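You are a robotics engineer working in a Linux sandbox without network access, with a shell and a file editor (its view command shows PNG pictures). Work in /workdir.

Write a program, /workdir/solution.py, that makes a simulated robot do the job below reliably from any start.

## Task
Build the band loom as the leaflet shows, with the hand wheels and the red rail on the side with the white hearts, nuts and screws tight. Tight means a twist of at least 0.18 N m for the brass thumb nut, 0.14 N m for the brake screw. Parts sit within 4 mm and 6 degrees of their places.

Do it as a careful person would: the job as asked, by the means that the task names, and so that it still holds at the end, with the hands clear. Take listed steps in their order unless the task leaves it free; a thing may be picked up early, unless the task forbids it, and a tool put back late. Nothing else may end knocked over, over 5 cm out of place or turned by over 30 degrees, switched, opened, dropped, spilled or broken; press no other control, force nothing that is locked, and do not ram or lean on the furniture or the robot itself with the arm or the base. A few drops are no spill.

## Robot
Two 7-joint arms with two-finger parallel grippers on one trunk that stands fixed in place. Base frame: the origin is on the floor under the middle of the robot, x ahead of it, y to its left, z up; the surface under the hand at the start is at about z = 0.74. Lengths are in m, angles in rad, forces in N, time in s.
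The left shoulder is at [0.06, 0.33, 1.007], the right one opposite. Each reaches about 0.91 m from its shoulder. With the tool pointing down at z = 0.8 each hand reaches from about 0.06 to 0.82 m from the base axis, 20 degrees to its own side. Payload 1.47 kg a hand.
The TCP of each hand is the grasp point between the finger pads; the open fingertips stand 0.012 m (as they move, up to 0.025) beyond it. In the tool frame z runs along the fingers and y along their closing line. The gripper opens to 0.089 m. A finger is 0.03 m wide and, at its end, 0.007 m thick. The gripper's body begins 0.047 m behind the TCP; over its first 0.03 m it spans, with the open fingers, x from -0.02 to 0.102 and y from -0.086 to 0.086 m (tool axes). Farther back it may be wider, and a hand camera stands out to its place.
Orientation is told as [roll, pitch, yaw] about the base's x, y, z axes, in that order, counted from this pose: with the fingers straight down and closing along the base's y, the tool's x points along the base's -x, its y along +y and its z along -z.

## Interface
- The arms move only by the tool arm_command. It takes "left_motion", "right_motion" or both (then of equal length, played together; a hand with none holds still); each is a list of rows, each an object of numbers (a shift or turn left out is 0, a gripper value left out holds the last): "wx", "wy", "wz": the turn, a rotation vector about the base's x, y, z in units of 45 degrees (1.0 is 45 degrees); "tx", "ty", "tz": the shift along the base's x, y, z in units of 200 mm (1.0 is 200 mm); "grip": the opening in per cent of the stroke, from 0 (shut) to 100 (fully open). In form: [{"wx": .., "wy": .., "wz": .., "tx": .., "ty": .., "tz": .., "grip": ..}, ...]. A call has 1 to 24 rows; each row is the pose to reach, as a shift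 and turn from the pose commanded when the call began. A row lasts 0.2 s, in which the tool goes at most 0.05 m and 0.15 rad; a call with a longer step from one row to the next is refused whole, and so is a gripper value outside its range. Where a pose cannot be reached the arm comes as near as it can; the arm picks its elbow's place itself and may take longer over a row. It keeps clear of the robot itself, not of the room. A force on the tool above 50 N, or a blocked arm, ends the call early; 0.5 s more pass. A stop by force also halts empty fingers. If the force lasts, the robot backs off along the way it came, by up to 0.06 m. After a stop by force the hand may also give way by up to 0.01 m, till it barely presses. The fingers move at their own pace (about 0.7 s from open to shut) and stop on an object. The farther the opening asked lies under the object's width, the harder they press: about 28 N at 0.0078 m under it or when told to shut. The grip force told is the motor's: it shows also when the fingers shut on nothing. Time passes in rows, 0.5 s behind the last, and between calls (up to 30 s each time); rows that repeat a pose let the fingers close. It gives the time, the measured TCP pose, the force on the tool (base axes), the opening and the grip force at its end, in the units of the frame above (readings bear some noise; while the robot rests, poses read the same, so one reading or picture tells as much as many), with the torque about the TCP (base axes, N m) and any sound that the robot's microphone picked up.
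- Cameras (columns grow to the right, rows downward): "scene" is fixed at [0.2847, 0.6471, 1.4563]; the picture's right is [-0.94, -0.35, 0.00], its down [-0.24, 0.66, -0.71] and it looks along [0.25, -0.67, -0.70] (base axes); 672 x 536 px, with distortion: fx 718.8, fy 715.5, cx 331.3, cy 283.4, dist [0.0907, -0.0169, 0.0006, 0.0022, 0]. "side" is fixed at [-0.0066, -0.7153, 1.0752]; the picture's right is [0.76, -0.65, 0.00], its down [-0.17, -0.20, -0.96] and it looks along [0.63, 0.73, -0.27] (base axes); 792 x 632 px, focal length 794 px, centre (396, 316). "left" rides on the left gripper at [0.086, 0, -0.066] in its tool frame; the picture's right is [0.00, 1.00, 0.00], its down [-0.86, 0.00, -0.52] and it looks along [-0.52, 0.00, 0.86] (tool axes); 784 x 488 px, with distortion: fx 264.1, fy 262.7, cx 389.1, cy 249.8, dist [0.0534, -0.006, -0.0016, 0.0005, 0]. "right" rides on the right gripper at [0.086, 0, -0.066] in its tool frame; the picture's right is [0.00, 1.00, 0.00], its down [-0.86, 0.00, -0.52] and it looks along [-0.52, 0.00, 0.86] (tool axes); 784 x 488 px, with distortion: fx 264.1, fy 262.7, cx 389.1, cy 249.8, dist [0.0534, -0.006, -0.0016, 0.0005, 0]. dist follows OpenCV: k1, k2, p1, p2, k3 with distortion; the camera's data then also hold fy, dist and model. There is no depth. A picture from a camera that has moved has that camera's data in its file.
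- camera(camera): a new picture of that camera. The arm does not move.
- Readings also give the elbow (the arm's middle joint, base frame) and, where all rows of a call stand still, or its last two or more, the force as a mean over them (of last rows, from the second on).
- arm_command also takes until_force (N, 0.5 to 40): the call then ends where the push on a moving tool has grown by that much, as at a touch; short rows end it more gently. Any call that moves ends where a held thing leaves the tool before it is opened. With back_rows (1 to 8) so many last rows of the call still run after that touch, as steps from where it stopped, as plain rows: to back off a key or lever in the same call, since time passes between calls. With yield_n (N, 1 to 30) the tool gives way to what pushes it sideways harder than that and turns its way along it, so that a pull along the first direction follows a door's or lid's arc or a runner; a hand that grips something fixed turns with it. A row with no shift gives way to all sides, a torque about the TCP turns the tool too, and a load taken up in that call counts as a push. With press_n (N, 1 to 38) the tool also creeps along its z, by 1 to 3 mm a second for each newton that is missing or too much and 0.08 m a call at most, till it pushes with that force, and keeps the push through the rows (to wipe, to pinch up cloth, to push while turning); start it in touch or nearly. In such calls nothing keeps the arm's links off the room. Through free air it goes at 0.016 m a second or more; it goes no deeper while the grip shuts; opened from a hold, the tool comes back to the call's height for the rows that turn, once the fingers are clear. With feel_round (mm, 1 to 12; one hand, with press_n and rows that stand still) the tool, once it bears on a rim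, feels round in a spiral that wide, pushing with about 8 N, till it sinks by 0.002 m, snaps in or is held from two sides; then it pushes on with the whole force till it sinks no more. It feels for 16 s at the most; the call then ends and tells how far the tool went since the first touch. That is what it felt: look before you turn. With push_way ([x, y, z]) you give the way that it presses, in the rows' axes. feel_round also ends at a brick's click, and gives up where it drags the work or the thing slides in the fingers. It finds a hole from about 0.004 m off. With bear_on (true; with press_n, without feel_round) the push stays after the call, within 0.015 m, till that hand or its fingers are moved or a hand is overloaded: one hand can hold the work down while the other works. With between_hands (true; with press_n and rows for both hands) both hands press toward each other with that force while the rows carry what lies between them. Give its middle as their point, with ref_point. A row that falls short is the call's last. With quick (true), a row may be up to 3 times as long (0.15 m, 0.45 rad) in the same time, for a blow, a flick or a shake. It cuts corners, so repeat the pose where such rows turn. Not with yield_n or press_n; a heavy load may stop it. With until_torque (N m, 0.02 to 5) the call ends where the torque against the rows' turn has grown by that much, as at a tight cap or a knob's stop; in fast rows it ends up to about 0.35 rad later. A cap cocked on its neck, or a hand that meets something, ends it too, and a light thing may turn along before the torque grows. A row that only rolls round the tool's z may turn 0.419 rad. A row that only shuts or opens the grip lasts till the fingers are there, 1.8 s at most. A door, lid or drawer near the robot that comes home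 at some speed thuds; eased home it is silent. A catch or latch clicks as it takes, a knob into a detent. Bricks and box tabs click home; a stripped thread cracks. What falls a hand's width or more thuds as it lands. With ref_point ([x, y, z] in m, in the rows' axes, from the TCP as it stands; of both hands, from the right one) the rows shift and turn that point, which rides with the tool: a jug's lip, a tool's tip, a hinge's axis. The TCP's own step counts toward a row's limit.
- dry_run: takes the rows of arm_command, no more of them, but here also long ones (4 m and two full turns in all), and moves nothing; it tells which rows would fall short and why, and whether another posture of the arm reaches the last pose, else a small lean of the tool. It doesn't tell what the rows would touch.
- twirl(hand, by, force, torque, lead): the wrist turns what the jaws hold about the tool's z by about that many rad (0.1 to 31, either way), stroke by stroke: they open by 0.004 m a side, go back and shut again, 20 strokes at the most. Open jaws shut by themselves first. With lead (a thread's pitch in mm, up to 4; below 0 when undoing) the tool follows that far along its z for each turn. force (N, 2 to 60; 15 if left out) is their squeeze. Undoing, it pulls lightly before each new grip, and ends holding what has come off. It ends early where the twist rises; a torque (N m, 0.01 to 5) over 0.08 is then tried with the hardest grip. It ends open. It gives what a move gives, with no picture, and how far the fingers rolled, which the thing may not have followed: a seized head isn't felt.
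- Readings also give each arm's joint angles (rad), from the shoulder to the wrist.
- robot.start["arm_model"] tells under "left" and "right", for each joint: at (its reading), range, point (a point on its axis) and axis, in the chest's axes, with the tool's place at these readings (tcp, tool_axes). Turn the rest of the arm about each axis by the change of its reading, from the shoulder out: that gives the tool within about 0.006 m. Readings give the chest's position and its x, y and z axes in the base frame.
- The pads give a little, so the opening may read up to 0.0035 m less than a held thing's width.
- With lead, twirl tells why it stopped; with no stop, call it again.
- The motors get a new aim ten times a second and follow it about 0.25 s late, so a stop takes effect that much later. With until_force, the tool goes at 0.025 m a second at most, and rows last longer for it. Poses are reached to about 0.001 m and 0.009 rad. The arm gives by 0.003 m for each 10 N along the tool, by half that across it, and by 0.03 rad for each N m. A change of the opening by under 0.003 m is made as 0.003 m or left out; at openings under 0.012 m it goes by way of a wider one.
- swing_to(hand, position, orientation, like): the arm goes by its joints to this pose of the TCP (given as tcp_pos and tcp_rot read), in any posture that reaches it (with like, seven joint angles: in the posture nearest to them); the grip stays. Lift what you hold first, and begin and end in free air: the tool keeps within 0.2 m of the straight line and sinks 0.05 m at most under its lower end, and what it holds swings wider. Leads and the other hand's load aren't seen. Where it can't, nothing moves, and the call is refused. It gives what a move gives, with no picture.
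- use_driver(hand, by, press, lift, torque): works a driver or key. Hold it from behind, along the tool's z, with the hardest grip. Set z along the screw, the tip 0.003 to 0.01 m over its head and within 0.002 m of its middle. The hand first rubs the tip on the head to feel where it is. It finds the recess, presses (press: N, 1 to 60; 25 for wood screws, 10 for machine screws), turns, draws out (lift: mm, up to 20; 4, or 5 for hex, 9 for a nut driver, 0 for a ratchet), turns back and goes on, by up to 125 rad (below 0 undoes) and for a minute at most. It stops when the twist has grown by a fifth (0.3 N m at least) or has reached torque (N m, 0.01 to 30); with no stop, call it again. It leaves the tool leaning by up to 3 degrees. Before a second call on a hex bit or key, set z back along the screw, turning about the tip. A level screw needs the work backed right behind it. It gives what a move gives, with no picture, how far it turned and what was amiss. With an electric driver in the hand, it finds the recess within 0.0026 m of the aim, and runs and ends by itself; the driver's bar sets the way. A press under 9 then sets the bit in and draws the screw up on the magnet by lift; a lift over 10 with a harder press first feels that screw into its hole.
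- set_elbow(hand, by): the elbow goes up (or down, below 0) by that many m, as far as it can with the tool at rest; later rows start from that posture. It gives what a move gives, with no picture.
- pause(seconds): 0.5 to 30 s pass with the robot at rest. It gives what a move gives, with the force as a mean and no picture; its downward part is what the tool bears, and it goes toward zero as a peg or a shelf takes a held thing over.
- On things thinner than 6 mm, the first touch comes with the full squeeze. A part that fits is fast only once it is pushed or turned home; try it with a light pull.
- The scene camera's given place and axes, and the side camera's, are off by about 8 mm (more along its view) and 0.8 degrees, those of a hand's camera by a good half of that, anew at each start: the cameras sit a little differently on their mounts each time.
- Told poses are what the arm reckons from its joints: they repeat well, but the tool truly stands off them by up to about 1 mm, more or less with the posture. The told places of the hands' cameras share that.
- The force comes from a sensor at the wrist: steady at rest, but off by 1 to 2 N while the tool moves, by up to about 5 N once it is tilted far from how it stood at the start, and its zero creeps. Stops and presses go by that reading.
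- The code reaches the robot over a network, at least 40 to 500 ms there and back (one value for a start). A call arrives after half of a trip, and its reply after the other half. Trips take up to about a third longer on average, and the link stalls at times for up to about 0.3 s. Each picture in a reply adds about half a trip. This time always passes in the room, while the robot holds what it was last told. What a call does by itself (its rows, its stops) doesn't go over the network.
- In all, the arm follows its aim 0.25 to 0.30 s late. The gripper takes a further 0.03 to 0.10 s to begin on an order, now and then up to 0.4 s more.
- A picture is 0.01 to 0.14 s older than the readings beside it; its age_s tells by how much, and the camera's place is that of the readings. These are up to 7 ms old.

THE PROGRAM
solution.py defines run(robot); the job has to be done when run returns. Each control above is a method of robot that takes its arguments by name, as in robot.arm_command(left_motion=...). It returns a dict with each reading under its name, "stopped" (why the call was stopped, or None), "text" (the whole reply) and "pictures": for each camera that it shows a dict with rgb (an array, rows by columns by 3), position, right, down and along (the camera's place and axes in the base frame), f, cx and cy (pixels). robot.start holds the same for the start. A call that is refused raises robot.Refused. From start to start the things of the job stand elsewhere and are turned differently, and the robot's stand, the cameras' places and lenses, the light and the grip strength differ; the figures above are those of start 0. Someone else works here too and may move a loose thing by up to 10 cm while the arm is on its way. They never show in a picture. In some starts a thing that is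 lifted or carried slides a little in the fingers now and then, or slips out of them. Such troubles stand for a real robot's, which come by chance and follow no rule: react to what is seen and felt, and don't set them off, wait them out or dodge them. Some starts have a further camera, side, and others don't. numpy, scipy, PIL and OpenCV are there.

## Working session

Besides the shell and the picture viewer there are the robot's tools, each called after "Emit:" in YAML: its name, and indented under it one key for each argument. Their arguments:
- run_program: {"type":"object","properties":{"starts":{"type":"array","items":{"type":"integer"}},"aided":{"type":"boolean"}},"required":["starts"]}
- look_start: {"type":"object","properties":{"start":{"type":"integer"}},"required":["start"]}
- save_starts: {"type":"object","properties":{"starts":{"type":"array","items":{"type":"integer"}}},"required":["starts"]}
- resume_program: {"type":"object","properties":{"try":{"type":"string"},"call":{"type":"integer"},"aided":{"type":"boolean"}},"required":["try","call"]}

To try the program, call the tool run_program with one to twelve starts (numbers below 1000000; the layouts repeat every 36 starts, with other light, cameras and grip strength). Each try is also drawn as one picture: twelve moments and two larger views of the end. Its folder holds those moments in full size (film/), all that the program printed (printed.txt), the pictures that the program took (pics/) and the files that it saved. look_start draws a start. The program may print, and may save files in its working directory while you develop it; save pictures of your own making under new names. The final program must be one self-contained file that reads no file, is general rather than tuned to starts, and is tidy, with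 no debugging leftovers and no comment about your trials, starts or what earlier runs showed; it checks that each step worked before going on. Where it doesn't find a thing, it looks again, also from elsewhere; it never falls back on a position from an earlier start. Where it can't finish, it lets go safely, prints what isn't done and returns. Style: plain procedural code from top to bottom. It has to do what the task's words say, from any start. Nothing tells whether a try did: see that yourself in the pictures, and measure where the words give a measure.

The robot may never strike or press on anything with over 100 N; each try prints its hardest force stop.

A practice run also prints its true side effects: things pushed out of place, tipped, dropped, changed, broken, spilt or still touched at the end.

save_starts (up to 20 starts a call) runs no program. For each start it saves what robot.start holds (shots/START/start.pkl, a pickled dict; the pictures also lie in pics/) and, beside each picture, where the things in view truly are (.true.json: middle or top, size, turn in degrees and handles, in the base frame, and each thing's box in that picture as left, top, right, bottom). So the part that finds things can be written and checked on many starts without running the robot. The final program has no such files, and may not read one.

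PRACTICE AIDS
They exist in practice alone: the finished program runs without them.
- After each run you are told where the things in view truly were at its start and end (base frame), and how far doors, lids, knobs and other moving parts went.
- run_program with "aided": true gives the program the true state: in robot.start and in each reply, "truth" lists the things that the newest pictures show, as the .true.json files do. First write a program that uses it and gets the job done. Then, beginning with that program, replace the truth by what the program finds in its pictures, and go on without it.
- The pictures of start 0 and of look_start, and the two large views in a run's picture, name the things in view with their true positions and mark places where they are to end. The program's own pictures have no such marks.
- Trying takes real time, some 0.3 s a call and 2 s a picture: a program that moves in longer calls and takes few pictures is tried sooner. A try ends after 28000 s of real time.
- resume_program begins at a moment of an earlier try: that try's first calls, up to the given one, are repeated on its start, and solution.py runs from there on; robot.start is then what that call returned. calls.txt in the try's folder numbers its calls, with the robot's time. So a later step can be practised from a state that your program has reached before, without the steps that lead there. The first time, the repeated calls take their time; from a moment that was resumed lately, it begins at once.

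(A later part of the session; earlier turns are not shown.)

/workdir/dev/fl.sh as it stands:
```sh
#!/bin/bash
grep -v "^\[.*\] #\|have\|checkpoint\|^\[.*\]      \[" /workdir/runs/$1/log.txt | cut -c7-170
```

```bash
cd /workdir; for s in 113 138 126 131; do echo "== $s"; bash dev/fl.sh 018_start$s | grep -v "loom \[\|round \|^ *[0-9]*\] left -\?0" | cut -c1-140 | tail -n 34; done
```

```text
== 113
 177] pick notched post 0.83 [-0.   0.  -0.   0.3  0.2  4.8] [802.9, 330.6, 782.0] yaw 38.6 tilt 0.0
 187] in hand 0.70 [ 0.2  0.8  0.  -0.9] 0.53 [ 0.3  0.8 -0.1 -8.1] 
 200] placed 0.84 [-0.1  0.2 -0.  -0.   0.2 -2.2]
 200] PLAN notched post left 1.5 final
 206] pick notched post 0.77 [ 0.1  0.4  0.   0.   0.  -3.8] [720.8, 444.0, 782.0] yaw 81.5 tilt 0.0
 220] in hand 0.62 [-1.  -0.8  0.  -0.2] 0.48 [ 0.7 -0.8 -2.2 17.2] 
 227] left 14.4 aim, at [ 0.   0.   0.4 -0.3] push [ 0.8 -0.2]
 238] placed 0.75 [ 0.1 -0.4  0.  -0.1  0.1 -3.2]
 238] PLAN notched post left 1.7 final
 243] pick notched post 0.89 [ 0.2 -0.2 -0.  -0.2  0.2  3.9] [777.1, 376.3, 782.3] yaw 32.7 tilt 0.0
 257] in hand 0.66 [-0.2 -0.6  0.   0.2] 0.41 [ -0.8  -0.7  -0.1 -14.7] 
 270] placed 0.79 [-0.1 -0.6  0.  -0.   0.   1.1]
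 270] PLAN notched post left 2.3 final
 275] pick notched post 0.74 [-0.1 -0.2 -0.  -0.1  0.2 -8.1] [857.7, 453.1, 774.0] yaw 15.5 tilt 0.0
 282] TROUBLE the notched post slipped out of the fingers
 292] found again notched post [946.6, 443.6, 748.8] yaw 103.4 tilt 90.0 0.71 False loose
 292] TROUBLE no way to grip the notched post was found
 310] found again notched post [946.3, 443.3, 749.3] yaw 103.5 tilt 90.0 0.76 True loose
 310] TROUBLE no way to grip the notched post was found
 326] found again notched post [946.5, 443.4, 749.3] yaw 103.5 tilt 90.0 0.76 True loose
 326] TROUBLE no way to grip the notched post was found
 342] found again notched post [946.2, 443.5, 749.1] yaw 103.5 tilt 90.0 0.74 True loose
 342] TROUBLE no way to grip the notched post was found
 358] found again notched post [946.3, 443.5, 749.2] yaw 103.5 tilt 90.0 0.76 True loose
 358] TROUBLE no way to grip the notched post was found
 374] found again notched post [946.3, 443.2, 748.8] yaw 103.5 tilt 90.0 0.74 True loose
 374] TROUBLE no way to grip the notched post was found
 390] found again notched post [946.3, 443.5, 749.1] yaw 103.5 tilt 90.0 0.74 True loose
 390] TROUBLE no way to grip the notched post was found
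 406] found again notched post [946.4, 443.4, 749.1] yaw 103.5 tilt 90.0 0.75 True loose
 406] TROUBLE no way to grip the notched post was found
 422] found again notched post [946.3, 443.6, 749.4] yaw 103.5 tilt 90.0 0.75 True loose
 422] TROUBLE no way to grip the notched post was found
 430] END
== 138
 316] pick notched post 0.85 [ 0.8  0.6  0.  -0.  -0.1  0.5] [351.9, 304.3, 757.0] yaw 134.9 tilt 90.0
 331] in hand 0.80 [ 0.3  0.  -0.   0.7] 0.61 [ 0.2  0.  -0.3  2.5] 
 344] placed 0.81 [-0.2  0.5 -0.   0.1 -0.2 -2.9]
 344] PLAN notched post left 5.0 stop
 359] pick notched post 0.76 [-0.4 -0.1 -0.   0.  -0.2  1.3] [685.9, 311.7, 749.0] yaw 104.4 tilt 90.0
 370] in hand 0.43 [-1.4  0.1 -0.1 -0.4] 0.56 [ -0.9   0.4  -0.9 -74.7] SLID
 372] in hand 0.70 [ 0.1  0.4 -0.1  0.1] 0.52 [ 0.3  0.4 -0.6 17.2] 
 379] placed 0.8 [ 0.8  0.1 -0.  -0.1 -0.2 -6.4]
 379] PLAN notched post right 3.2 final
 394] pick notched post 0.72 [ 0.8  0.3 -0.  -0.1 -0.1 -0.2] [352.2, 304.8, 757.0] yaw 44.5 tilt 90.0
 407] in hand 0.57 [-0.2  0.3 -0.2 -0. ] 0.50 [ 0.3  0.3 -3.5 17.2] 
 418] left 1.0 aim, at [ 0.   0.   0.1 -0. ] push [1.9 1.4]
 420] placed 0.66 [ -0.2   0.    0.1  -0.1  -0.  -20.2]
 420] PLAN grooved post left 1.7 final
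 423] TROUBLE the right hand was stopped on its way: fell short
 423] PLAN grooved post left 1.7 final
 426] TROUBLE the right hand was stopped on its way: fell short
 426] PLAN grooved post left 1.7 final
 428] TROUBLE the right hand was stopped on its way: fell short
 428] PLAN grooved post left 1.9 final
 430] TROUBLE the right hand was stopped on its way: fell short
 430] PLAN grooved post left 2.0 final
 433] TROUBLE the right hand was stopped on its way: fell short
 433] PLAN grooved post left 2.0 final
 435] TROUBLE the right hand was stopped on its way: fell short
 435] PLAN grooved post left 2.0 final
 438] TROUBLE the right hand was stopped on its way: fell short
 438] PLAN grooved post left 2.1 final
 440] TROUBLE the right hand was stopped on its way: fell short
 440] PLAN grooved post right 2.3 final
 442] TROUBLE the right hand was stopped on its way: fell short
 442] PLAN grooved post left 2.4 final
 445] TROUBLE the right hand was stopped on its way: fell short
 447] END
== 126
 910] PLAN warp beam right 1.5 final
 914] pick warp beam 0.8 [ 0.4 -0.2 -0.  -0.   0.2 -2. ] [470.8, -195.2, 769.7] yaw -0.0 tilt 90.0
 926] in hand 0.72 [ 0.   0.4 -0.2 -2.2] 0.55 [ 0.2  0.4 -0.4 -6. ] 
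 941] placed 0.74 [-0.1 -0.1 -0.   0.   0.5 -2. ]
 941] PLAN cloth beam right 1.6 final
 946] pick cloth beam 0.78 [-0.2 -0.2  0.  -0.   0.1 -0.5] [470.4, -265.1, 770.0] yaw 0.0 tilt 90.0
 957] in hand 0.68 [-0.6  0.8  0.   0.9] 0.52 [-0.7  0.7  0.3  5.2] 
 973] placed 0.74 [-0.5  0.5 -0.   0.   0.1 -3.8]
 973] PLAN red rail right 1.8 final
 978] pick red rail 0.85 [ 0.  -0.1 -0.   0.6 -0.  -0.4] [315.2, 30.1, 756.8] yaw 90.0 tilt 0.0
 988] in hand 0.78 [-0.2  0.5  0.1  1. ] 0.60 [-0.4  0.5  0.5  5.2] 
1008] placed 0.78 [ 0.1 -0.3 -0.   0.5 -0.  -3. ]
1008] PLAN blue rail right 1.7 final
1011] pick blue rail 0.95 [-0.1 -0.1 -1.  -4.9  2.9  0. ] [623.4, -1.6, 752.7] yaw 83.5 tilt 2.3
1021] TROUBLE the blue rail slipped out of the fingers
1043] found again blue rail [642.2, 22.6, 748.9] yaw 92.7 tilt 90.0 0.73 False loose
1043] TROUBLE no way to grip the blue rail was found
1059] found again blue rail [642.1, 22.5, 749.0] yaw -87.3 tilt 90.0 0.78 True loose
1059] TROUBLE no way to grip the blue rail was found
1074] found again blue rail [642.1, 22.7, 749.2] yaw -87.3 tilt 90.0 0.75 True loose
1074] TROUBLE no way to grip the blue rail was found
1090] found again blue rail [642.0, 22.5, 749.2] yaw -87.3 tilt 90.0 0.78 True loose
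1090] TROUBLE no way to grip the blue rail was found
1104] found again blue rail [648.1, 22.9, 749.0] yaw -87.3 tilt 90.0 0.75 False loose
1104] TROUBLE no way to grip the blue rail was found
1120] found again blue rail [642.1, 22.4, 749.0] yaw 92.7 tilt 90.0 0.79 False loose
1120] TROUBLE no way to grip the blue rail was found
1135] found again blue rail [641.9, 22.7, 749.2] yaw -87.3 tilt 90.0 0.75 True loose
1135] TROUBLE no way to grip the blue rail was found
1150] found again blue rail [642.1, 22.6, 749.2] yaw -87.3 tilt 90.0 0.78 True loose
1150] TROUBLE no way to grip the blue rail was found
1165] found again blue rail [647.9, 22.9, 749.4] yaw -87.3 tilt 90.0 0.74 False loose
1165] TROUBLE no way to grip the blue rail was found
1177] END
== 131
 362] pick warp beam 0.76 [ 0.6  0.  -0.   0.   0.7 -3.1] [620.3, -195.5, 770.4] yaw -0.2 tilt 90.0
 373] in hand 0.74 [-0.4  0.5 -0.2 -0.5] 0.55 [-0.3  0.5 -0.5 -2.9] 
 386] placed 0.72 [-0.6  0.2  0.  -0.   0.9  0.1]
 386] PLAN cloth beam right 1.6 final
 390] pick cloth beam 0.7 [ 0.5 -0.2  0.   0.   0.7  0.2] [620.1, -265.6, 769.6] yaw -0.0 tilt 90.0
 399] in hand 0.65 [-0.9  0.7  0.1 -1. ] 0.51 [ -0.4   0.6   0.5 -14.2] 
 413] placed 0.74 [-0.2  0.1  0.   0.   0.9 -3.9]
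 413] PLAN red rail right 1.7 final
 418] pick red rail 0.84 [-0.1 -0.1 -0.   0.1 -0.  -0.3] [464.7, 29.7, 757.8] yaw 89.9 tilt 0.0
 428] in hand 0.78 [-0.1 -0.2 -0.1 -0.3] 0.62 [-0.  -0.2 -0.4  1.2] 
 439] left 16.5 aim, at [0.  0.  0.1 0.4] push [1. 0.]
 442] left 16.5 aim, at [-0.4 -0.2  0.   0.1] push [ 2.3 -0.7]
 445] left 16.3 aim, at [ 0.8 -0.2  0.   0.7] push [0.7 0.2]
 455] placed 0.82 [ 0.2  0.1 -0.   0.2 -0.   0.2]
 455] TROUBLE no way to grip the blue rail was found
 475] found again blue rail [741.7, 29.4, 756.9] yaw 89.9 tilt 0.0 0.8 True loose
 475] TROUBLE no way to grip the blue rail was found
 487] found again blue rail [741.6, 29.5, 756.9] yaw 89.9 tilt 0.0 0.8 True loose
 487] TROUBLE no way to grip the blue rail was found
 499] found again blue rail [741.6, 29.6, 757.1] yaw 89.9 tilt 0.0 0.87 True loose
 499] TROUBLE no way to grip the blue rail was found
 516] found again blue rail [741.5, 29.3, 756.9] yaw -90.1 tilt 0.0 0.75 True loose
 516] TROUBLE no way to grip the blue rail was found
 528] found again blue rail [741.6, 29.7, 757.2] yaw -90.0 tilt 0.0 0.72 True loose
 528] TROUBLE no way to grip the blue rail was found
 540] found again blue rail [741.5, 29.6, 757.0] yaw 89.9 tilt 0.0 0.87 True loose
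 540] TROUBLE no way to grip the blue rail was found
 554] found again blue rail [741.6, 29.4, 757.1] yaw -90.1 tilt 0.0 0.88 True loose
 554] TROUBLE no way to grip the blue rail was found
 567] found again blue rail [741.4, 29.4, 757.1] yaw -90.1 tilt 0.0 0.74 True loose
 567] TROUBLE no way to grip the blue rail was found
 580] found again blue rail [741.5, 29.3, 757.6] yaw 89.9 tilt 0.0 0.72 True loose
 580] TROUBLE no way to grip the blue rail was found
 592] END
```

```bash
cd /workdir; for s in 117 120 124 127 129 125 114; do echo "== $s $(grep -c '\] left ' runs/018_start$s/log.txt) probes"; bash dev/fl.sh 018_start$s | grep "TROUBLE\|found again\|REFUSED" | cut -c1-140; done
```

```text
== 117 22 probes
1145] TROUBLE the screw needs a second look
1159] found again screw [339.1, -183.2, 760.4] yaw -178.1 tilt 90.0 0.57 True loose
1183] TROUBLE the left hand was stopped on its way: fell short
1461] TROUBLE the screw does not show where it was
1483] found again screw [342.6, -174.8, 757.1] yaw -21.4 tilt 61.8 0.56 False loose
== 120 25 probes
 278] TROUBLE the notched post needs a second look
 315] found again notched post [441.0, -79.1, 789.7] yaw 90.1 tilt 0.0 0.64 True seated
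 344] TROUBLE no way to grip the notched post was found
 388] found again notched post [413.6, 468.3, 755.2] yaw -170.5 tilt 90.0 0.43 False loose
 407] TROUBLE the notched post was not gripped as planned
 458] found again notched post [413.8, 464.2, 756.3] yaw -92.2 tilt 90.0 0.44 True loose
 472] TROUBLE the notched post was not gripped as planned
 574] found again notched post [715.0, 394.9, 774.8] yaw 126.1 tilt 0.0 0.72 False loose
 830] TROUBLE the red rail was not gripped as planned
 847] found again red rail [364.6, 29.5, 757.1] yaw -89.9 tilt 0.0 0.83 True loose
 877] TROUBLE the nut does not show where it was
 890] found again nut [332.5, 59.7, 755.0] yaw -1.7 tilt 4.4 0.64 False loose
1198] TROUBLE the nut does not show where it was
1211] found again nut [458.2, 467.8, 753.1] yaw 93.8 tilt 90.0 0.55 False loose
1670] TROUBLE the screw needs a second look
1680] found again screw [337.0, -178.0, 761.1] yaw -89.4 tilt 90.0 0.62 True loose
== 124 17 probes
 292] TROUBLE the grooved post does not show where it was
 303] found again grooved post [871.3, 215.3, 754.0] yaw 94.6 tilt 90.0 0.62 False loose
 354] TROUBLE the screw does not show where it was
 364] found again screw [439.2, -341.5, 760.7] yaw 74.0 tilt 90.0 0.5 True loose
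== 127 34 probes
 554] TROUBLE the blue rail was not gripped as planned
 567] found again blue rail [680.8, 181.9, 757.5] yaw 89.9 tilt 0.0 0.8 False loose
 589] TROUBLE the blue rail was not gripped as planned
 602] found again blue rail [681.1, 181.7, 757.3] yaw -90.1 tilt 0.0 0.82 True loose
 618] TROUBLE the blue rail was not gripped as planned
 630] found again blue rail [681.3, 181.8, 756.8] yaw -90.2 tilt 0.0 0.86 True loose
 648] TROUBLE the blue rail was not gripped as planned
 661] found again blue rail [679.5, 181.7, 757.3] yaw 89.5 tilt 0.0 0.79 True loose
 677] TROUBLE the blue rail was not gripped as planned
 689] found again blue rail [679.7, 181.7, 757.0] yaw -89.9 tilt 0.0 0.84 True loose
== 129 19 probes
 373] TROUBLE the screw does not show where it was
 390] found again screw [363.4, -287.1, 764.3] yaw 179.9 tilt 180.0 0.7 False loose
1004] TROUBLE the screw does not show where it was
1014] found again screw [284.3, -240.6, 760.8] yaw -41.1 tilt 90.0 0.53 True loose
== 125 24 probes
1256] TROUBLE the screw was not gripped as planned
1265] found again screw [545.1, -260.3, 761.7] yaw -51.8 tilt 90.0 0.56 False loose
1309] TROUBLE the screw needs a second look
1324] found again screw [436.0, -220.5, 757.4] yaw 93.1 tilt 60.8 0.52 False loose
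== 114 79 probes
 386] TROUBLE the grooved post slipped out of the fingers
 396] found again grooved post [338.1, -119.1, 763.8] yaw -147.4 tilt 90.0 0.78 False loose
1300] TROUBLE the left hand was stopped on its way: fell short
1311] TROUBLE the left hand was stopped on its way: fell short
1322] TROUBLE the screw does not show where it was
1339] found again screw [319.0, -169.8, 756.4] yaw -10.3 tilt 61.9 0.59 True loose
1567] TROUBLE the screw slipped out of the fingers
1580] found again screw [581.3, -259.5, 764.1] yaw 179.4 tilt 180.0 0.64 False loose
```

```bash
cd /workdir; grep -h "have \(base\|leaflet\|mat\|blue\)" runs/018_start{131,127,126,117}/log.txt | cut -c7-; awk '/ 5[34][0-9]\] PLAN/,/ 720\]/' runs/018_start127/log.txt | grep -v "picture\|checkpoint\|gap=8[89]" | cut -c7-210 | head -70; python3 - <<'E'
import cv2,glob,numpy as np
ims=[cv2.imread(sorted(glob.glob(f'/workdir/runs/018_start{s}/film/*'))[-1]) for s in (131,126)]
print(sorted(glob.glob('/workdir/runs/018_start131/film/*')))
E
```

```text
 134]   have base [609.6, 29.6, 772.0] yaw -0.1 tilt 0.0 0.6
 134]   have leaflet [863.1, -63.0, 755.9] yaw -3.3 tilt 30.0 0.73
 134]   have mat [589.8, 29.7, 748.0] yaw -0.0 tilt 0.0 0
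 134]   have blue rail [741.7, 29.5, 757.5] yaw 90.0 tilt 0.0 0.81
 119]   have base [560.1, 130.2, 772.0] yaw -0.1 tilt 0.0 0.48
 119]   have leaflet [834.2, 130.8, 757.3] yaw -8.7 tilt 29.7 0.53
 119]   have mat [540.2, 130.0, 748.0] yaw -0.1 tilt 0.0 0
 119]   have blue rail [691.9, 130.0, 757.6] yaw 89.9 tilt 0.0 0.84
 158]   have base [460.4, 30.3, 772.0] yaw 0.0 tilt 0.0 0.35
 158]   have leaflet [713.3, 56.9, 755.9] yaw 0.3 tilt 30.9 0.54
 158]   have mat [440.7, 30.4, 748.0] yaw 0.0 tilt 0.0 0
 158]   have blue rail [623.5, -1.5, 753.7] yaw 83.5 tilt 2.0 0.76
 102]   have base [510.1, 30.3, 772.0] yaw 0.0 tilt 0.0 0.45
 102]   have leaflet [755.0, 137.2, 755.7] yaw -8.7 tilt 30.0 0.65
 102]   have mat [490.3, 30.3, 748.0] yaw 0.0 tilt 0.0 0
 102]   have blue rail [642.0, 30.4, 757.3] yaw 90.0 tilt 0.0 0.82
 532] PLAN blue rail left 2.1 final
 538] #210 arm_c r n=20  p=[470.2, -429.4, 1060.4] r=[0, 0, 177] F=[0.0, -0.2, 0.3] gap=32.0 q357=[-0.0, 0.0, -0.2] 
 541] #211 arm_c r n=7  p=[330.9, -519.3, 1059.7] r=[0, 0, 145] F=[0.5, -0.2, 0.4] gap=32.0 q357=[-0.2, -0.1, 0.1] 
 546] #212 arm_c l n=20  p=[691.6, 85.4, 840.3] r=[0, 0, 90] F=[0.0, -0.2, 0.2] gap=32.0 q357=[0.8, -0.7, -0.9] 
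 546] pick blue rail 0.93 [-0.   0.6 -0.  -0.  -0.  -0.8] [691.9, 130.6, 757.6] yaw 89.9 tilt 0.0
 548] #214 arm_c l n=2  p=[692.2, 85.1, 826.4] r=[0, 0, 90] F=[-0.3, -0.3, 0.2] gap=32.0 q357=[0.8, -0.7, -0.9] 
 551] #215 arm_c l n=5 {'until_force': 4} p=[692.0, 86.4, 790.9] r=[0, 0, 90] F=[-0.6, 0.2, 1.2] gap=32.4 q357=[0.8, -0.8, -0.9] stopped in row 5 (left hand): touch
 553] #216 arm_c l n=1  p=[692.2, 86.4, 791.0] r=[0, 0, 90] F=[-0.1, -0.4, 0.1] gap=32.0 q357=[0.8, -0.8, -0.9] 
 554] #217 arm_c l n=4  p=[691.6, 86.1, 845.5] r=[0, 0, 90] F=[0.0, -0.3, -0.3] gap=32.0 q357=[0.8, -0.7, -0.9] 
 554] TROUBLE the blue rail was not gripped as planned
 567] found again blue rail [680.8, 181.9, 757.5] yaw 89.9 tilt 0.0 0.8 False loose
 567] PLAN blue rail left 3.1 final
 575] #224 arm_c l n=20  p=[668.4, 163.6, 929.6] r=[-2, 8, 167] F=[0.3, -0.3, -0.2] gap=31.6 q357=[0.7, -0.5, 0.3] 
 579] #225 arm_c l n=15  p=[680.8, 181.6, 844.6] r=[0, 0, 90] F=[-0.3, -0.1, -0.3] gap=31.6 q357=[0.9, -0.7, -1.0] 
 579] pick blue rail 0.98 [-0.2  0.1 -0.   0.1 -0.  -6.4] [680.6, 182.0, 757.5] yaw 89.5 tilt 0.0
 581] #227 arm_c l n=2  p=[680.4, 182.7, 829.4] r=[0, 0, 89] F=[-0.5, -0.1, 0.0] gap=31.6 q357=[0.9, -0.7, -1.0] 
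 584] #228 arm_c l n=5 {'until_force': 4} p=[680.9, 181.5, 789.5] r=[0, 0, 90] F=[-0.3, -0.1, 0.1] gap=31.6 q357=[0.8, -0.7, -1.0] 
 586] #229 arm_c l n=1  p=[680.9, 181.6, 790.7] r=[0, 0, 90] F=[-0.5, -0.2, 2.1] gap=0.0 q357=[0.8, -0.7, -1.0] 
 588] #230 arm_c l n=1  p=[681.0, 181.5, 789.4] r=[0, 0, 90] F=[-0.2, -0.3, -0.2] gap=32.0 q357=[0.8, -0.7, -1.0] 
 589] #231 arm_c l n=4  p=[680.9, 181.6, 844.8] r=[0, 0, 90] F=[0.2, -0.5, -0.1] gap=32.0 q357=[0.9, -0.7, -1.0] 
 589] TROUBLE the blue rail was not gripped as planned
 602] found again blue rail [681.1, 181.7, 757.3] yaw -90.1 tilt 0.0 0.82 True loose
 602] PLAN blue rail left 3.1 final
 608] #238 arm_c l n=7  p=[681.3, 181.6, 844.9] r=[0, 0, -90] F=[-0.1, -0.4, 0.3] gap=32.0 q357=[0.5, -0.4, 2.0] 
 608] pick blue rail 0.98 [ 0.4 -0.1 -0.   0.   0.   0.1] [681.5, 181.6, 757.3] yaw -90.1 tilt 0.0
 610] #240 arm_c l n=2  p=[681.9, 181.5, 828.5] r=[0, 0, -90] F=[-0.1, -0.1, 0.0] gap=32.0 q357=[0.5, -0.4, 2.0] 
 613] #241 arm_c l n=5 {'until_force': 4} p=[681.6, 181.7, 790.3] r=[0, 0, -90] F=[0.2, -0.2, -0.2] gap=32.0 q357=[0.5, -0.4, 2.0] 
 614] #242 arm_c l n=1  p=[681.5, 182.2, 790.7] r=[0, 0, -90] F=[0.0, -0.1, -0.1] gap=0.0 q357=[0.5, -0.4, 2.0] 
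 616] #243 arm_c l n=1  p=[681.2, 182.2, 789.9] r=[0, 0, -90] F=[-0.1, -0.2, -0.3] gap=32.0 q357=[0.5, -0.4, 2.0] 
 618] #244 arm_c l n=4  p=[681.1, 181.5, 845.0] r=[0, 0, -90] F=[-0.4, -0.3, -0.1] gap=32.0 q357=[0.5, -0.4, 2.0] 
 618] TROUBLE the blue rail was not gripped as planned
 630] found again blue rail [681.3, 181.8, 756.8] yaw -90.2 tilt 0.0 0.86 True loose
 630] PLAN blue rail left 4.4 final
 638] #251 arm_c l n=7  p=[696.3, 226.9, 842.3] r=[10, 0, 89] F=[0.0, 0.0, 0.0] gap=31.6 q357=[0.8, -0.6, -1.2] 
 638] pick blue rail 0.8 [-0.2  0.7  0.   0.3 -0.1 -0.2] [681.1, 182.5, 756.8] yaw -90.2 tilt 0.0
 640] #253 arm_c l n=2  p=[694.4, 227.1, 827.6] r=[10, 0, 90] F=[-0.3, -0.3, 0.1] gap=31.6 q357=[0.8, -0.6, -1.2] 
 643] #254 arm_c l n=5 {'until_force': 4} p=[686.8, 227.4, 788.3] r=[10, 0, 89] F=[-0.1, -0.3, 0.2] gap=31.6 q357=[0.8, -0.6, -1.1] 
 644] #255 arm_c l n=1  p=[687.2, 227.5, 790.7] r=[10, 0, 89] F=[-0.6, 0.4, 4.2] gap=0.0 q357=[0.8, -0.6, -1.1] 
 646] #256 arm_c l n=1  p=[687.0, 227.5, 790.7] r=[10, 0, 89] F=[-0.3, -0.1, 0.5] gap=32.0 q357=[0.8, -0.6, -1.1] 
 648] #257 arm_c l n=4  p=[696.3, 227.4, 843.1] r=[10, 0, 89] F=[-0.4, -0.2, 0.3] gap=32.0 q357=[0.8, -0.6, -1.2] 
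 648] TROUBLE the blue rail was not gripped as planned
 661] found again blue rail [679.5, 181.7, 757.3] yaw 89.5 tilt 0.0 0.79 True loose
 661] PLAN blue rail left 4.4 final
 666] #264 arm_c l n=8  p=[694.2, 226.8, 842.7] r=[-10, 0, -91] F=[-0.3, -0.4, 0.3] gap=31.6 q357=[0.4, -0.3, 1.9] 
 666] pick blue rail 0.83 [ 0.5 -0.7 -0.   0.1  0.  -1. ] [680.0, 181.0, 757.3] yaw 89.5 tilt 0.0
 669] #266 arm_c l n=2  p=[693.4, 225.7, 828.3] r=[-10, 0, -91] F=[-0.3, -0.3, 0.3] gap=31.6 q357=[0.4, -0.3, 1.9] 
 672] #267 arm_c l n=5 {'until_force': 4} p=[686.1, 226.6, 789.1] r=[-10, 0, -91] F=[-0.1, 0.1, 0.4] gap=31.6 q357=[0.4, -0.3, 1.9] 
 674] #268 arm_c l n=1  p=[686.9, 225.7, 790.8] r=[-10, 0, -91] F=[-0.8, -0.1, 3.3] gap=0.0 q357=[0.4, -0.3, 1.9] 
 675] #269 arm_c l n=1  p=[686.5, 225.7, 788.4] r=[-10, 0, -91] F=[0.0, -0.5, 0.0] gap=32.0 q357=[0.4, -0.3, 1.9] 
 677] #270 arm_c l n=4  p=[695.4, 226.0, 843.1] r=[-10, 0, -91] F=[-0.2, -0.1, 0.2] gap=32.0 q357=[0.4, -0.3, 1.9] 
 677] TROUBLE the blue rail was not gripped as planned
 689] found again blue rail [679.7, 181.7, 757.0] yaw -89.9 tilt 0.0 0.84 True loose
 689] PLAN blue rail left 4.5 final
 700] #277 arm_c l n=20  p=[687.6, 185.0, 878.2] r=[4, -5, -132] F=[-0.2, -0.7, 0.4] gap=32.0 q357=[0.5, -0.3, 1.2] 
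 703] #278 arm_c l n=9  p=[693.2, 158.0, 838.8] r=[-10, -15, -87] F=[-0.5, -0.5, 0.3] gap=32.0 q357=[0.4, -0.1, 1.8] 
 703] pick blue rail 0.89 [ 0.6 -0.5  0.  -0.2 -0.2 -0. ] [680.3, 181.2, 757.0] yaw -89.9 tilt 0.0
 705] #280 arm_c l n=2  p=[693.4, 154.3, 826.4] r=[-10, -15, -87] F=[-0.3, -0.4, 0.2] gap=32.0 q357=[0.4, -0.1, 1.8] 
 708] #281 arm_c l n=5 {'until_force': 4} p=[685.5, 144.4, 787.4] r=[-10, -15, -87] F=[-0.5, -0.2, 0.4] gap=32.0 q357=[0.4, -0.1, 1.8] 
 710] #282 arm_c l n=1  p=[685.4, 144.2, 787.3] r=[-10, -15, -87] F=[-0.1, -0.5, 0.6] gap=17.9 q357=[0.4, -0.1, 1.8] 
 711] #283 arm_c l n=3  p=[685.3, 143.7, 816.9] r=[-10, -15, -87] F=[-0.4, -0.6, -0.3] gap=17.9 q357=[0.4, -0.0, 1.8] 
 716] #284 arm_c l n=20  p=[650.3, 158.4, 917.0] r=[-2, -6, 165] F=[0.1, 0.1, -0.4] gap=17.9 q357=[0.7, -0.5, 0.3] 
 720] #285 arm_c l n=14  p=[628.7, 166.8, 907.7] r=[0, -15, 90] F=[0.0, -0.2, -0.7] gap=17.9 q357=[0.9, -0.8, -0.8] 
['/workdir/runs/018_start131/film/00_0s.png', '/workdir/runs/018_start131/film/01_29s.png', '/workdir/runs/018_start131/film/02_50s.png', '/workdir/runs/018_start131/film/03_79s.png', '/workdir/runs/018_start131/film/04_140s.png', '/workdir/runs/018_start131/film/05_176s.png', '/workdir/runs/018_start131/film/06_208s.png', '/workdir/runs/018_start131/film/07_260s.png', '/workdir/runs/018_start131/film/08_325s.png', '/workdir/runs/018_start131/film/09_406s.png', '/workdir/runs/018_start131/film/10_480s.png', '/workdir/runs/018_start131/film/11_592s.png']
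```

View /workdir/runs/018_start131/film.png

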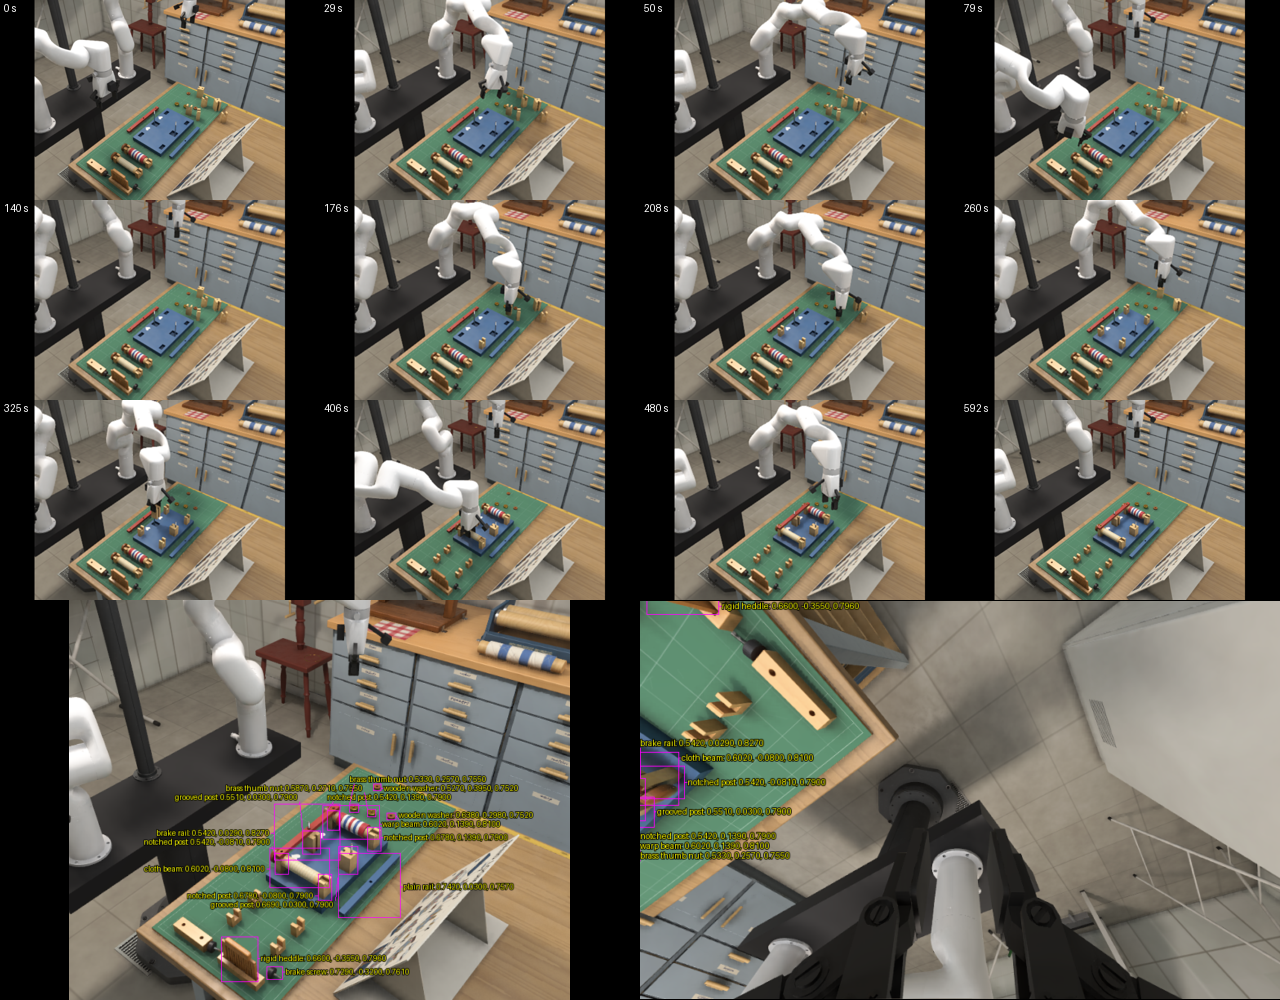

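```bash
cd /workdir; awk '/ 379\] PLAN/,/ 431\]/' runs/018_start138/log.txt | grep -v "picture\|checkpoint" | cut -c7-330 | head -40; echo; grep -h -B4 -A3 "fell short" runs/018_start{117,114}/log.txt | cut -c7-300
```

```text
 379] PLAN notched post right 3.2 final
 384] #169 arm_c l n=15  p=[329.2, 520.5, 1060.3] r=[0, 0, -145] F=[-0.1, 0.3, -0.2] gap=46.0 q357=[0.5, 0.3, -0.3] 
 385] #170 set_e r n=0 {'by': 0.0762741492121517} p=[331.5, -519.5, 1059.3] r=[0, 0, 145] F=[0.1, 0.8, -0.3] gap=46.4 q357=[-0.3, -0.2, 0.2] 
 391] #171 arm_c r n=20  p=[530.1, 62.0, 936.7] r=[-15, 33, -87] F=[-0.6, 0.9, 0.0] gap=46.0 q357=[0.1, 0.6, -1.5] 
 394] #172 arm_c r n=10  p=[393.6, 263.0, 817.3] r=[0, 45, -45] F=[-0.5, 1.2, -0.2] gap=46.0 q357=[0.3, 0.6, -1.9] 
 394] pick notched post 0.72 [ 0.8  0.3 -0.  -0.1 -0.1 -0.2] [352.2, 304.8, 757.0] yaw 44.5 tilt 90.0
 396] #174 arm_c r n=2  p=[386.1, 270.0, 806.2] r=[0, 45, -45] F=[-0.7, 0.8, -0.5] gap=46.0 q357=[0.3, 0.6, -1.9] 
 398] #175 arm_c r n=5 {'until_force': 4} p=[366.4, 290.9, 778.4] r=[0, 45, -45] F=[-0.5, 0.8, -0.2] gap=46.0 q357=[0.4, 0.6, -1.9] 
 400] #176 arm_c r n=1  p=[366.6, 290.8, 778.6] r=[0, 45, -45] F=[-0.3, 1.1, 0.0] gap=32.0 q357=[0.4, 0.6, -1.9] 
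 401] #177 arm_c r n=3  p=[365.8, 290.2, 807.9] r=[0, 45, -45] F=[-0.7, 0.6, -0.5] gap=32.0 q357=[0.4, 0.6, -1.9] 
 406] #178 arm_c r n=20  p=[371.1, 192.0, 850.6] r=[1, -45, 0] F=[0.0, 1.4, -0.2] gap=32.0 q357=[-0.1, -1.1, -1.1] 
 407] #179 arm_c r n=3  p=[370.1, 188.4, 837.8] r=[0, -45, 0] F=[0.0, 0.8, -0.2] gap=32.0 q357=[-0.1, -1.1, -1.1] 
 407] in hand 0.57 [-0.2  0.3 -0.2 -0. ] 0.50 [ 0.3  0.3 -3.5 17.2] 
 407] loom [0.84 0.81] [ 1.1 -0.1 -1.2]
 410] #181 arm_c r n=3  p=[371.3, 189.9, 838.7] r=[0, -45, -1] F=[0.1, 0.9, -0.3] gap=32.0 q357=[-0.1, -1.1, -1.1] 
 414] #182 arm_c r n=20 {'until_force': 4} p=[370.8, 189.8, 815.1] r=[0, -45, 0] F=[-1.9, 1.9, 1.2] gap=32.0 q357=[-0.1, -1.1, -1.0] 
 416] #183 arm_c r n=8 {'until_force': 4} p=[371.3, 189.6, 811.7] r=[0, -45, 0] F=[-1.7, 2.4, 0.4] gap=32.0 q357=[-0.1, -1.1, -1.0] stopped in row 5 (right hand): touch
 418] #184 arm_c r n=5 {'until_force': 4} p=[371.3, 189.6, 811.7] r=[0, -45, 0] F=[-1.9, 2.2, 0.5] gap=32.0 q357=[-0.1, -1.1, -1.0] stopped in row 3 (right hand): touch
 418] left 1.0 aim, at [ 0.   0.   0.1 -0. ] push [1.9 1.4]
 419] #185 arm_c r n=1  p=[372.7, 189.5, 811.3] r=[0, -45, 0] F=[0.2, 0.9, 0.0] gap=46.0 q357=[-0.1, -1.1, -1.0] 
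 420] #186 arm_c r n=4  p=[339.4, 189.1, 845.1] r=[0, -45, 0] F=[0.0, 0.9, 0.1] gap=46.4 q357=[-0.1, -1.1, -1.1] 
 420]      ['right hand out of reach, approached as far as the arm can: row 3 (row 3: the arm would meet the other arm; short by 0.008 m and 0.0 rad)']
 420] loom [0.87 0.84] [ 0.1 -0.1  1.7]
 420] placed 0.66 [ -0.2   0.    0.1  -0.1  -0.  -20.2]
 420] PLAN grooved post left 1.7 final
 422] #188 arm_c r n=20  p=[339.2, 189.2, 845.0] r=[0, -45, 0] F=[0.2, 1.1, 0.1] gap=46.4 q357=[-0.1, -1.1, -1.1] 
 422]      ['right hand out of reach, approached as far as the arm can: row 1 (row 1: the arm would meet the other arm; short by 0.044 m and 0.0 rad)']
 423] #189 arm_c r n=20  p=[339.2, 189.2, 845.0] r=[0, -45, 0] F=[0.3, 0.9, 0.1] gap=46.4 q357=[-0.1, -1.1, -1.1] 
 423]      ['right hand out of reach, approached as far as the arm can: row 1 (row 1: the arm would meet the other arm; short by 0.044 m and 0.0 rad)']
 423] TROUBLE the right hand was stopped on its way: fell short
 423] PLAN grooved post left 1.7 final
 424] #190 arm_c r n=20  p=[339.2, 189.1, 845.0] r=[0, -45, 0] F=[0.3, 1.0, 0.1] gap=46.4 q357=[-0.1, -1.1, -1.1] 
 424]      ['right hand out of reach, approached as far as the arm can: row 1 (row 1: the arm would meet the other arm; short by 0.044 m and 0.0 rad)']
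 426] #191 arm_c r n=20  p=[339.2, 189.2, 845.0] r=[0, -45, 0] F=[0.1, 0.9, 0.1] gap=46.4 q357=[-0.1, -1.1, -1.1] 
 426]      ['right hand out of reach, approached as far as the arm can: row 1 (row 1: the arm would meet the other arm; short by 0.044 m and 0.0 rad)']
 426] TROUBLE the right hand was stopped on its way: fell short
 426] PLAN grooved post left 1.7 final
 427] #192 arm_c r n=20  p=[339.2, 189.1, 845.0] r=[0, -45, 0] F=[0.2, 1.0, 0.0] gap=46.4 q357=[-0.1, -1.1, -1.1] 
 427]      ['right hand out of reach, approached as far as the arm can: row 1 (row 1: the arm would meet the other arm; short by 0.044 m and 0.0 rad)']
 428] #193 arm_c r n=20  p=[339.2, 189.1, 845.0] r=[0, -45, 0] F=[0.3, 0.9, 0.3] gap=46.4 q357=[-0.1, -1.1, -1.1] 

1182] #386 arm_c l n=6  p=[292.9, -170.5, 887.5] r=[-2, 45, -179] F=[0.4, -0.3, -0.5] gap=38.5 q357=[0.9, -1.3, 2.2] 
1182]      ['left hand out of reach, approached as far as the arm can: row 3 (row 3: the arm would meet the other arm; short by 0.026 m and 0.035 rad)']
1183] #387 arm_c l n=4  p=[293.7, -170.3, 887.7] r=[-2, 44, -179] F=[0.4, -0.3, -0.4] gap=38.5 q357=[0.9, -1.3, 2.2] 
1183]      ['left hand out of reach, approached as far as the arm can: row 1 (row 1: the arm would meet the other arm; short by 0.038 m and 0.017 rad)']
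1183] TROUBLE the left hand was stopped on its way: fell short
1183] === checkpoint 387 screw 276MB cpu 191
1183] PLAN screw left 3.9 final
1199] #388 arm_c l n=20  p=[290.5, -177.9, 968.9] r=[-31, -17, 67] F=[0.2, -0.3, -0.5] gap=38.5 q357=[1.3, -1.1, -0.1] 

1299] #503 arm_c l n=5  p=[281.5, -160.8, 857.2] r=[-1, 36, -180] F=[-0.5, -1.7, 1.0] gap=39.5 q357=[0.7, -1.1, 2.1] 
1299]      ['left hand out of reach, approached as far as the arm can: row 3 (row 3: the arm would meet the other arm; short by 0.019 m and 0.017 rad)']
1300] #504 arm_c l n=3  p=[281.7, -160.6, 857.3] r=[-1, 36, -180] F=[-0.6, -1.7, 1.1] gap=39.5 q357=[0.7, -1.1, 2.1] 
1300]      ['left hand out of reach, approached as far as the arm can: row 1 (row 1: the arm would meet the other arm; short by 0.039 m and 0.035 rad)']
1300] TROUBLE the left hand was stopped on its way: fell short
1300] === checkpoint 504 screw 275MB cpu 200
1300] PLAN screw left 2.6 final
1306] #505 arm_c l n=20  p=[272.2, -166.5, 1051.6] r=[-34, -11, 76] F=[-0.5, -1.6, 1.1] gap=39.5 q357=[0.9, -0.8, -0.2] 
1310] #506 arm_c l n=17  p=[275.7, -183.2, 920.3] r=[0, -38, 1] F=[-0.5, -1.6, 1.0] gap=39.5 q357=[0.9, -1.1, -1.1] 
1310]      ['left hand out of reach, approached as far as the arm can: row 14 (row 14: the arm would meet the other arm; short by 0.029 m and 0.0 rad)']
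1311] #507 arm_c l n=5  p=[275.4, -183.0, 920.7] r=[0, -38, 1] F=[-0.8, -1.7, 1.1] gap=39.5 q357=[0.9, -1.1, -1.1] 
1311]      ['left hand out of reach, approached as far as the arm can: row 1 (row 1: the arm would meet the other arm; short by 0.037 m and 0.0 rad)']
1311] TROUBLE the left hand was stopped on its way: fell short
1311] === checkpoint 507 screw 275MB cpu 202
1311] PLAN screw left 3.2 final
1318] #508 arm_c l n=20  p=[296.6, -168.9, 1045.0] r=[-17, 5, 115] F=[0.1, -1.1, 1.1] gap=39.5 q357=[0.8, -0.5, 0.3] 
```

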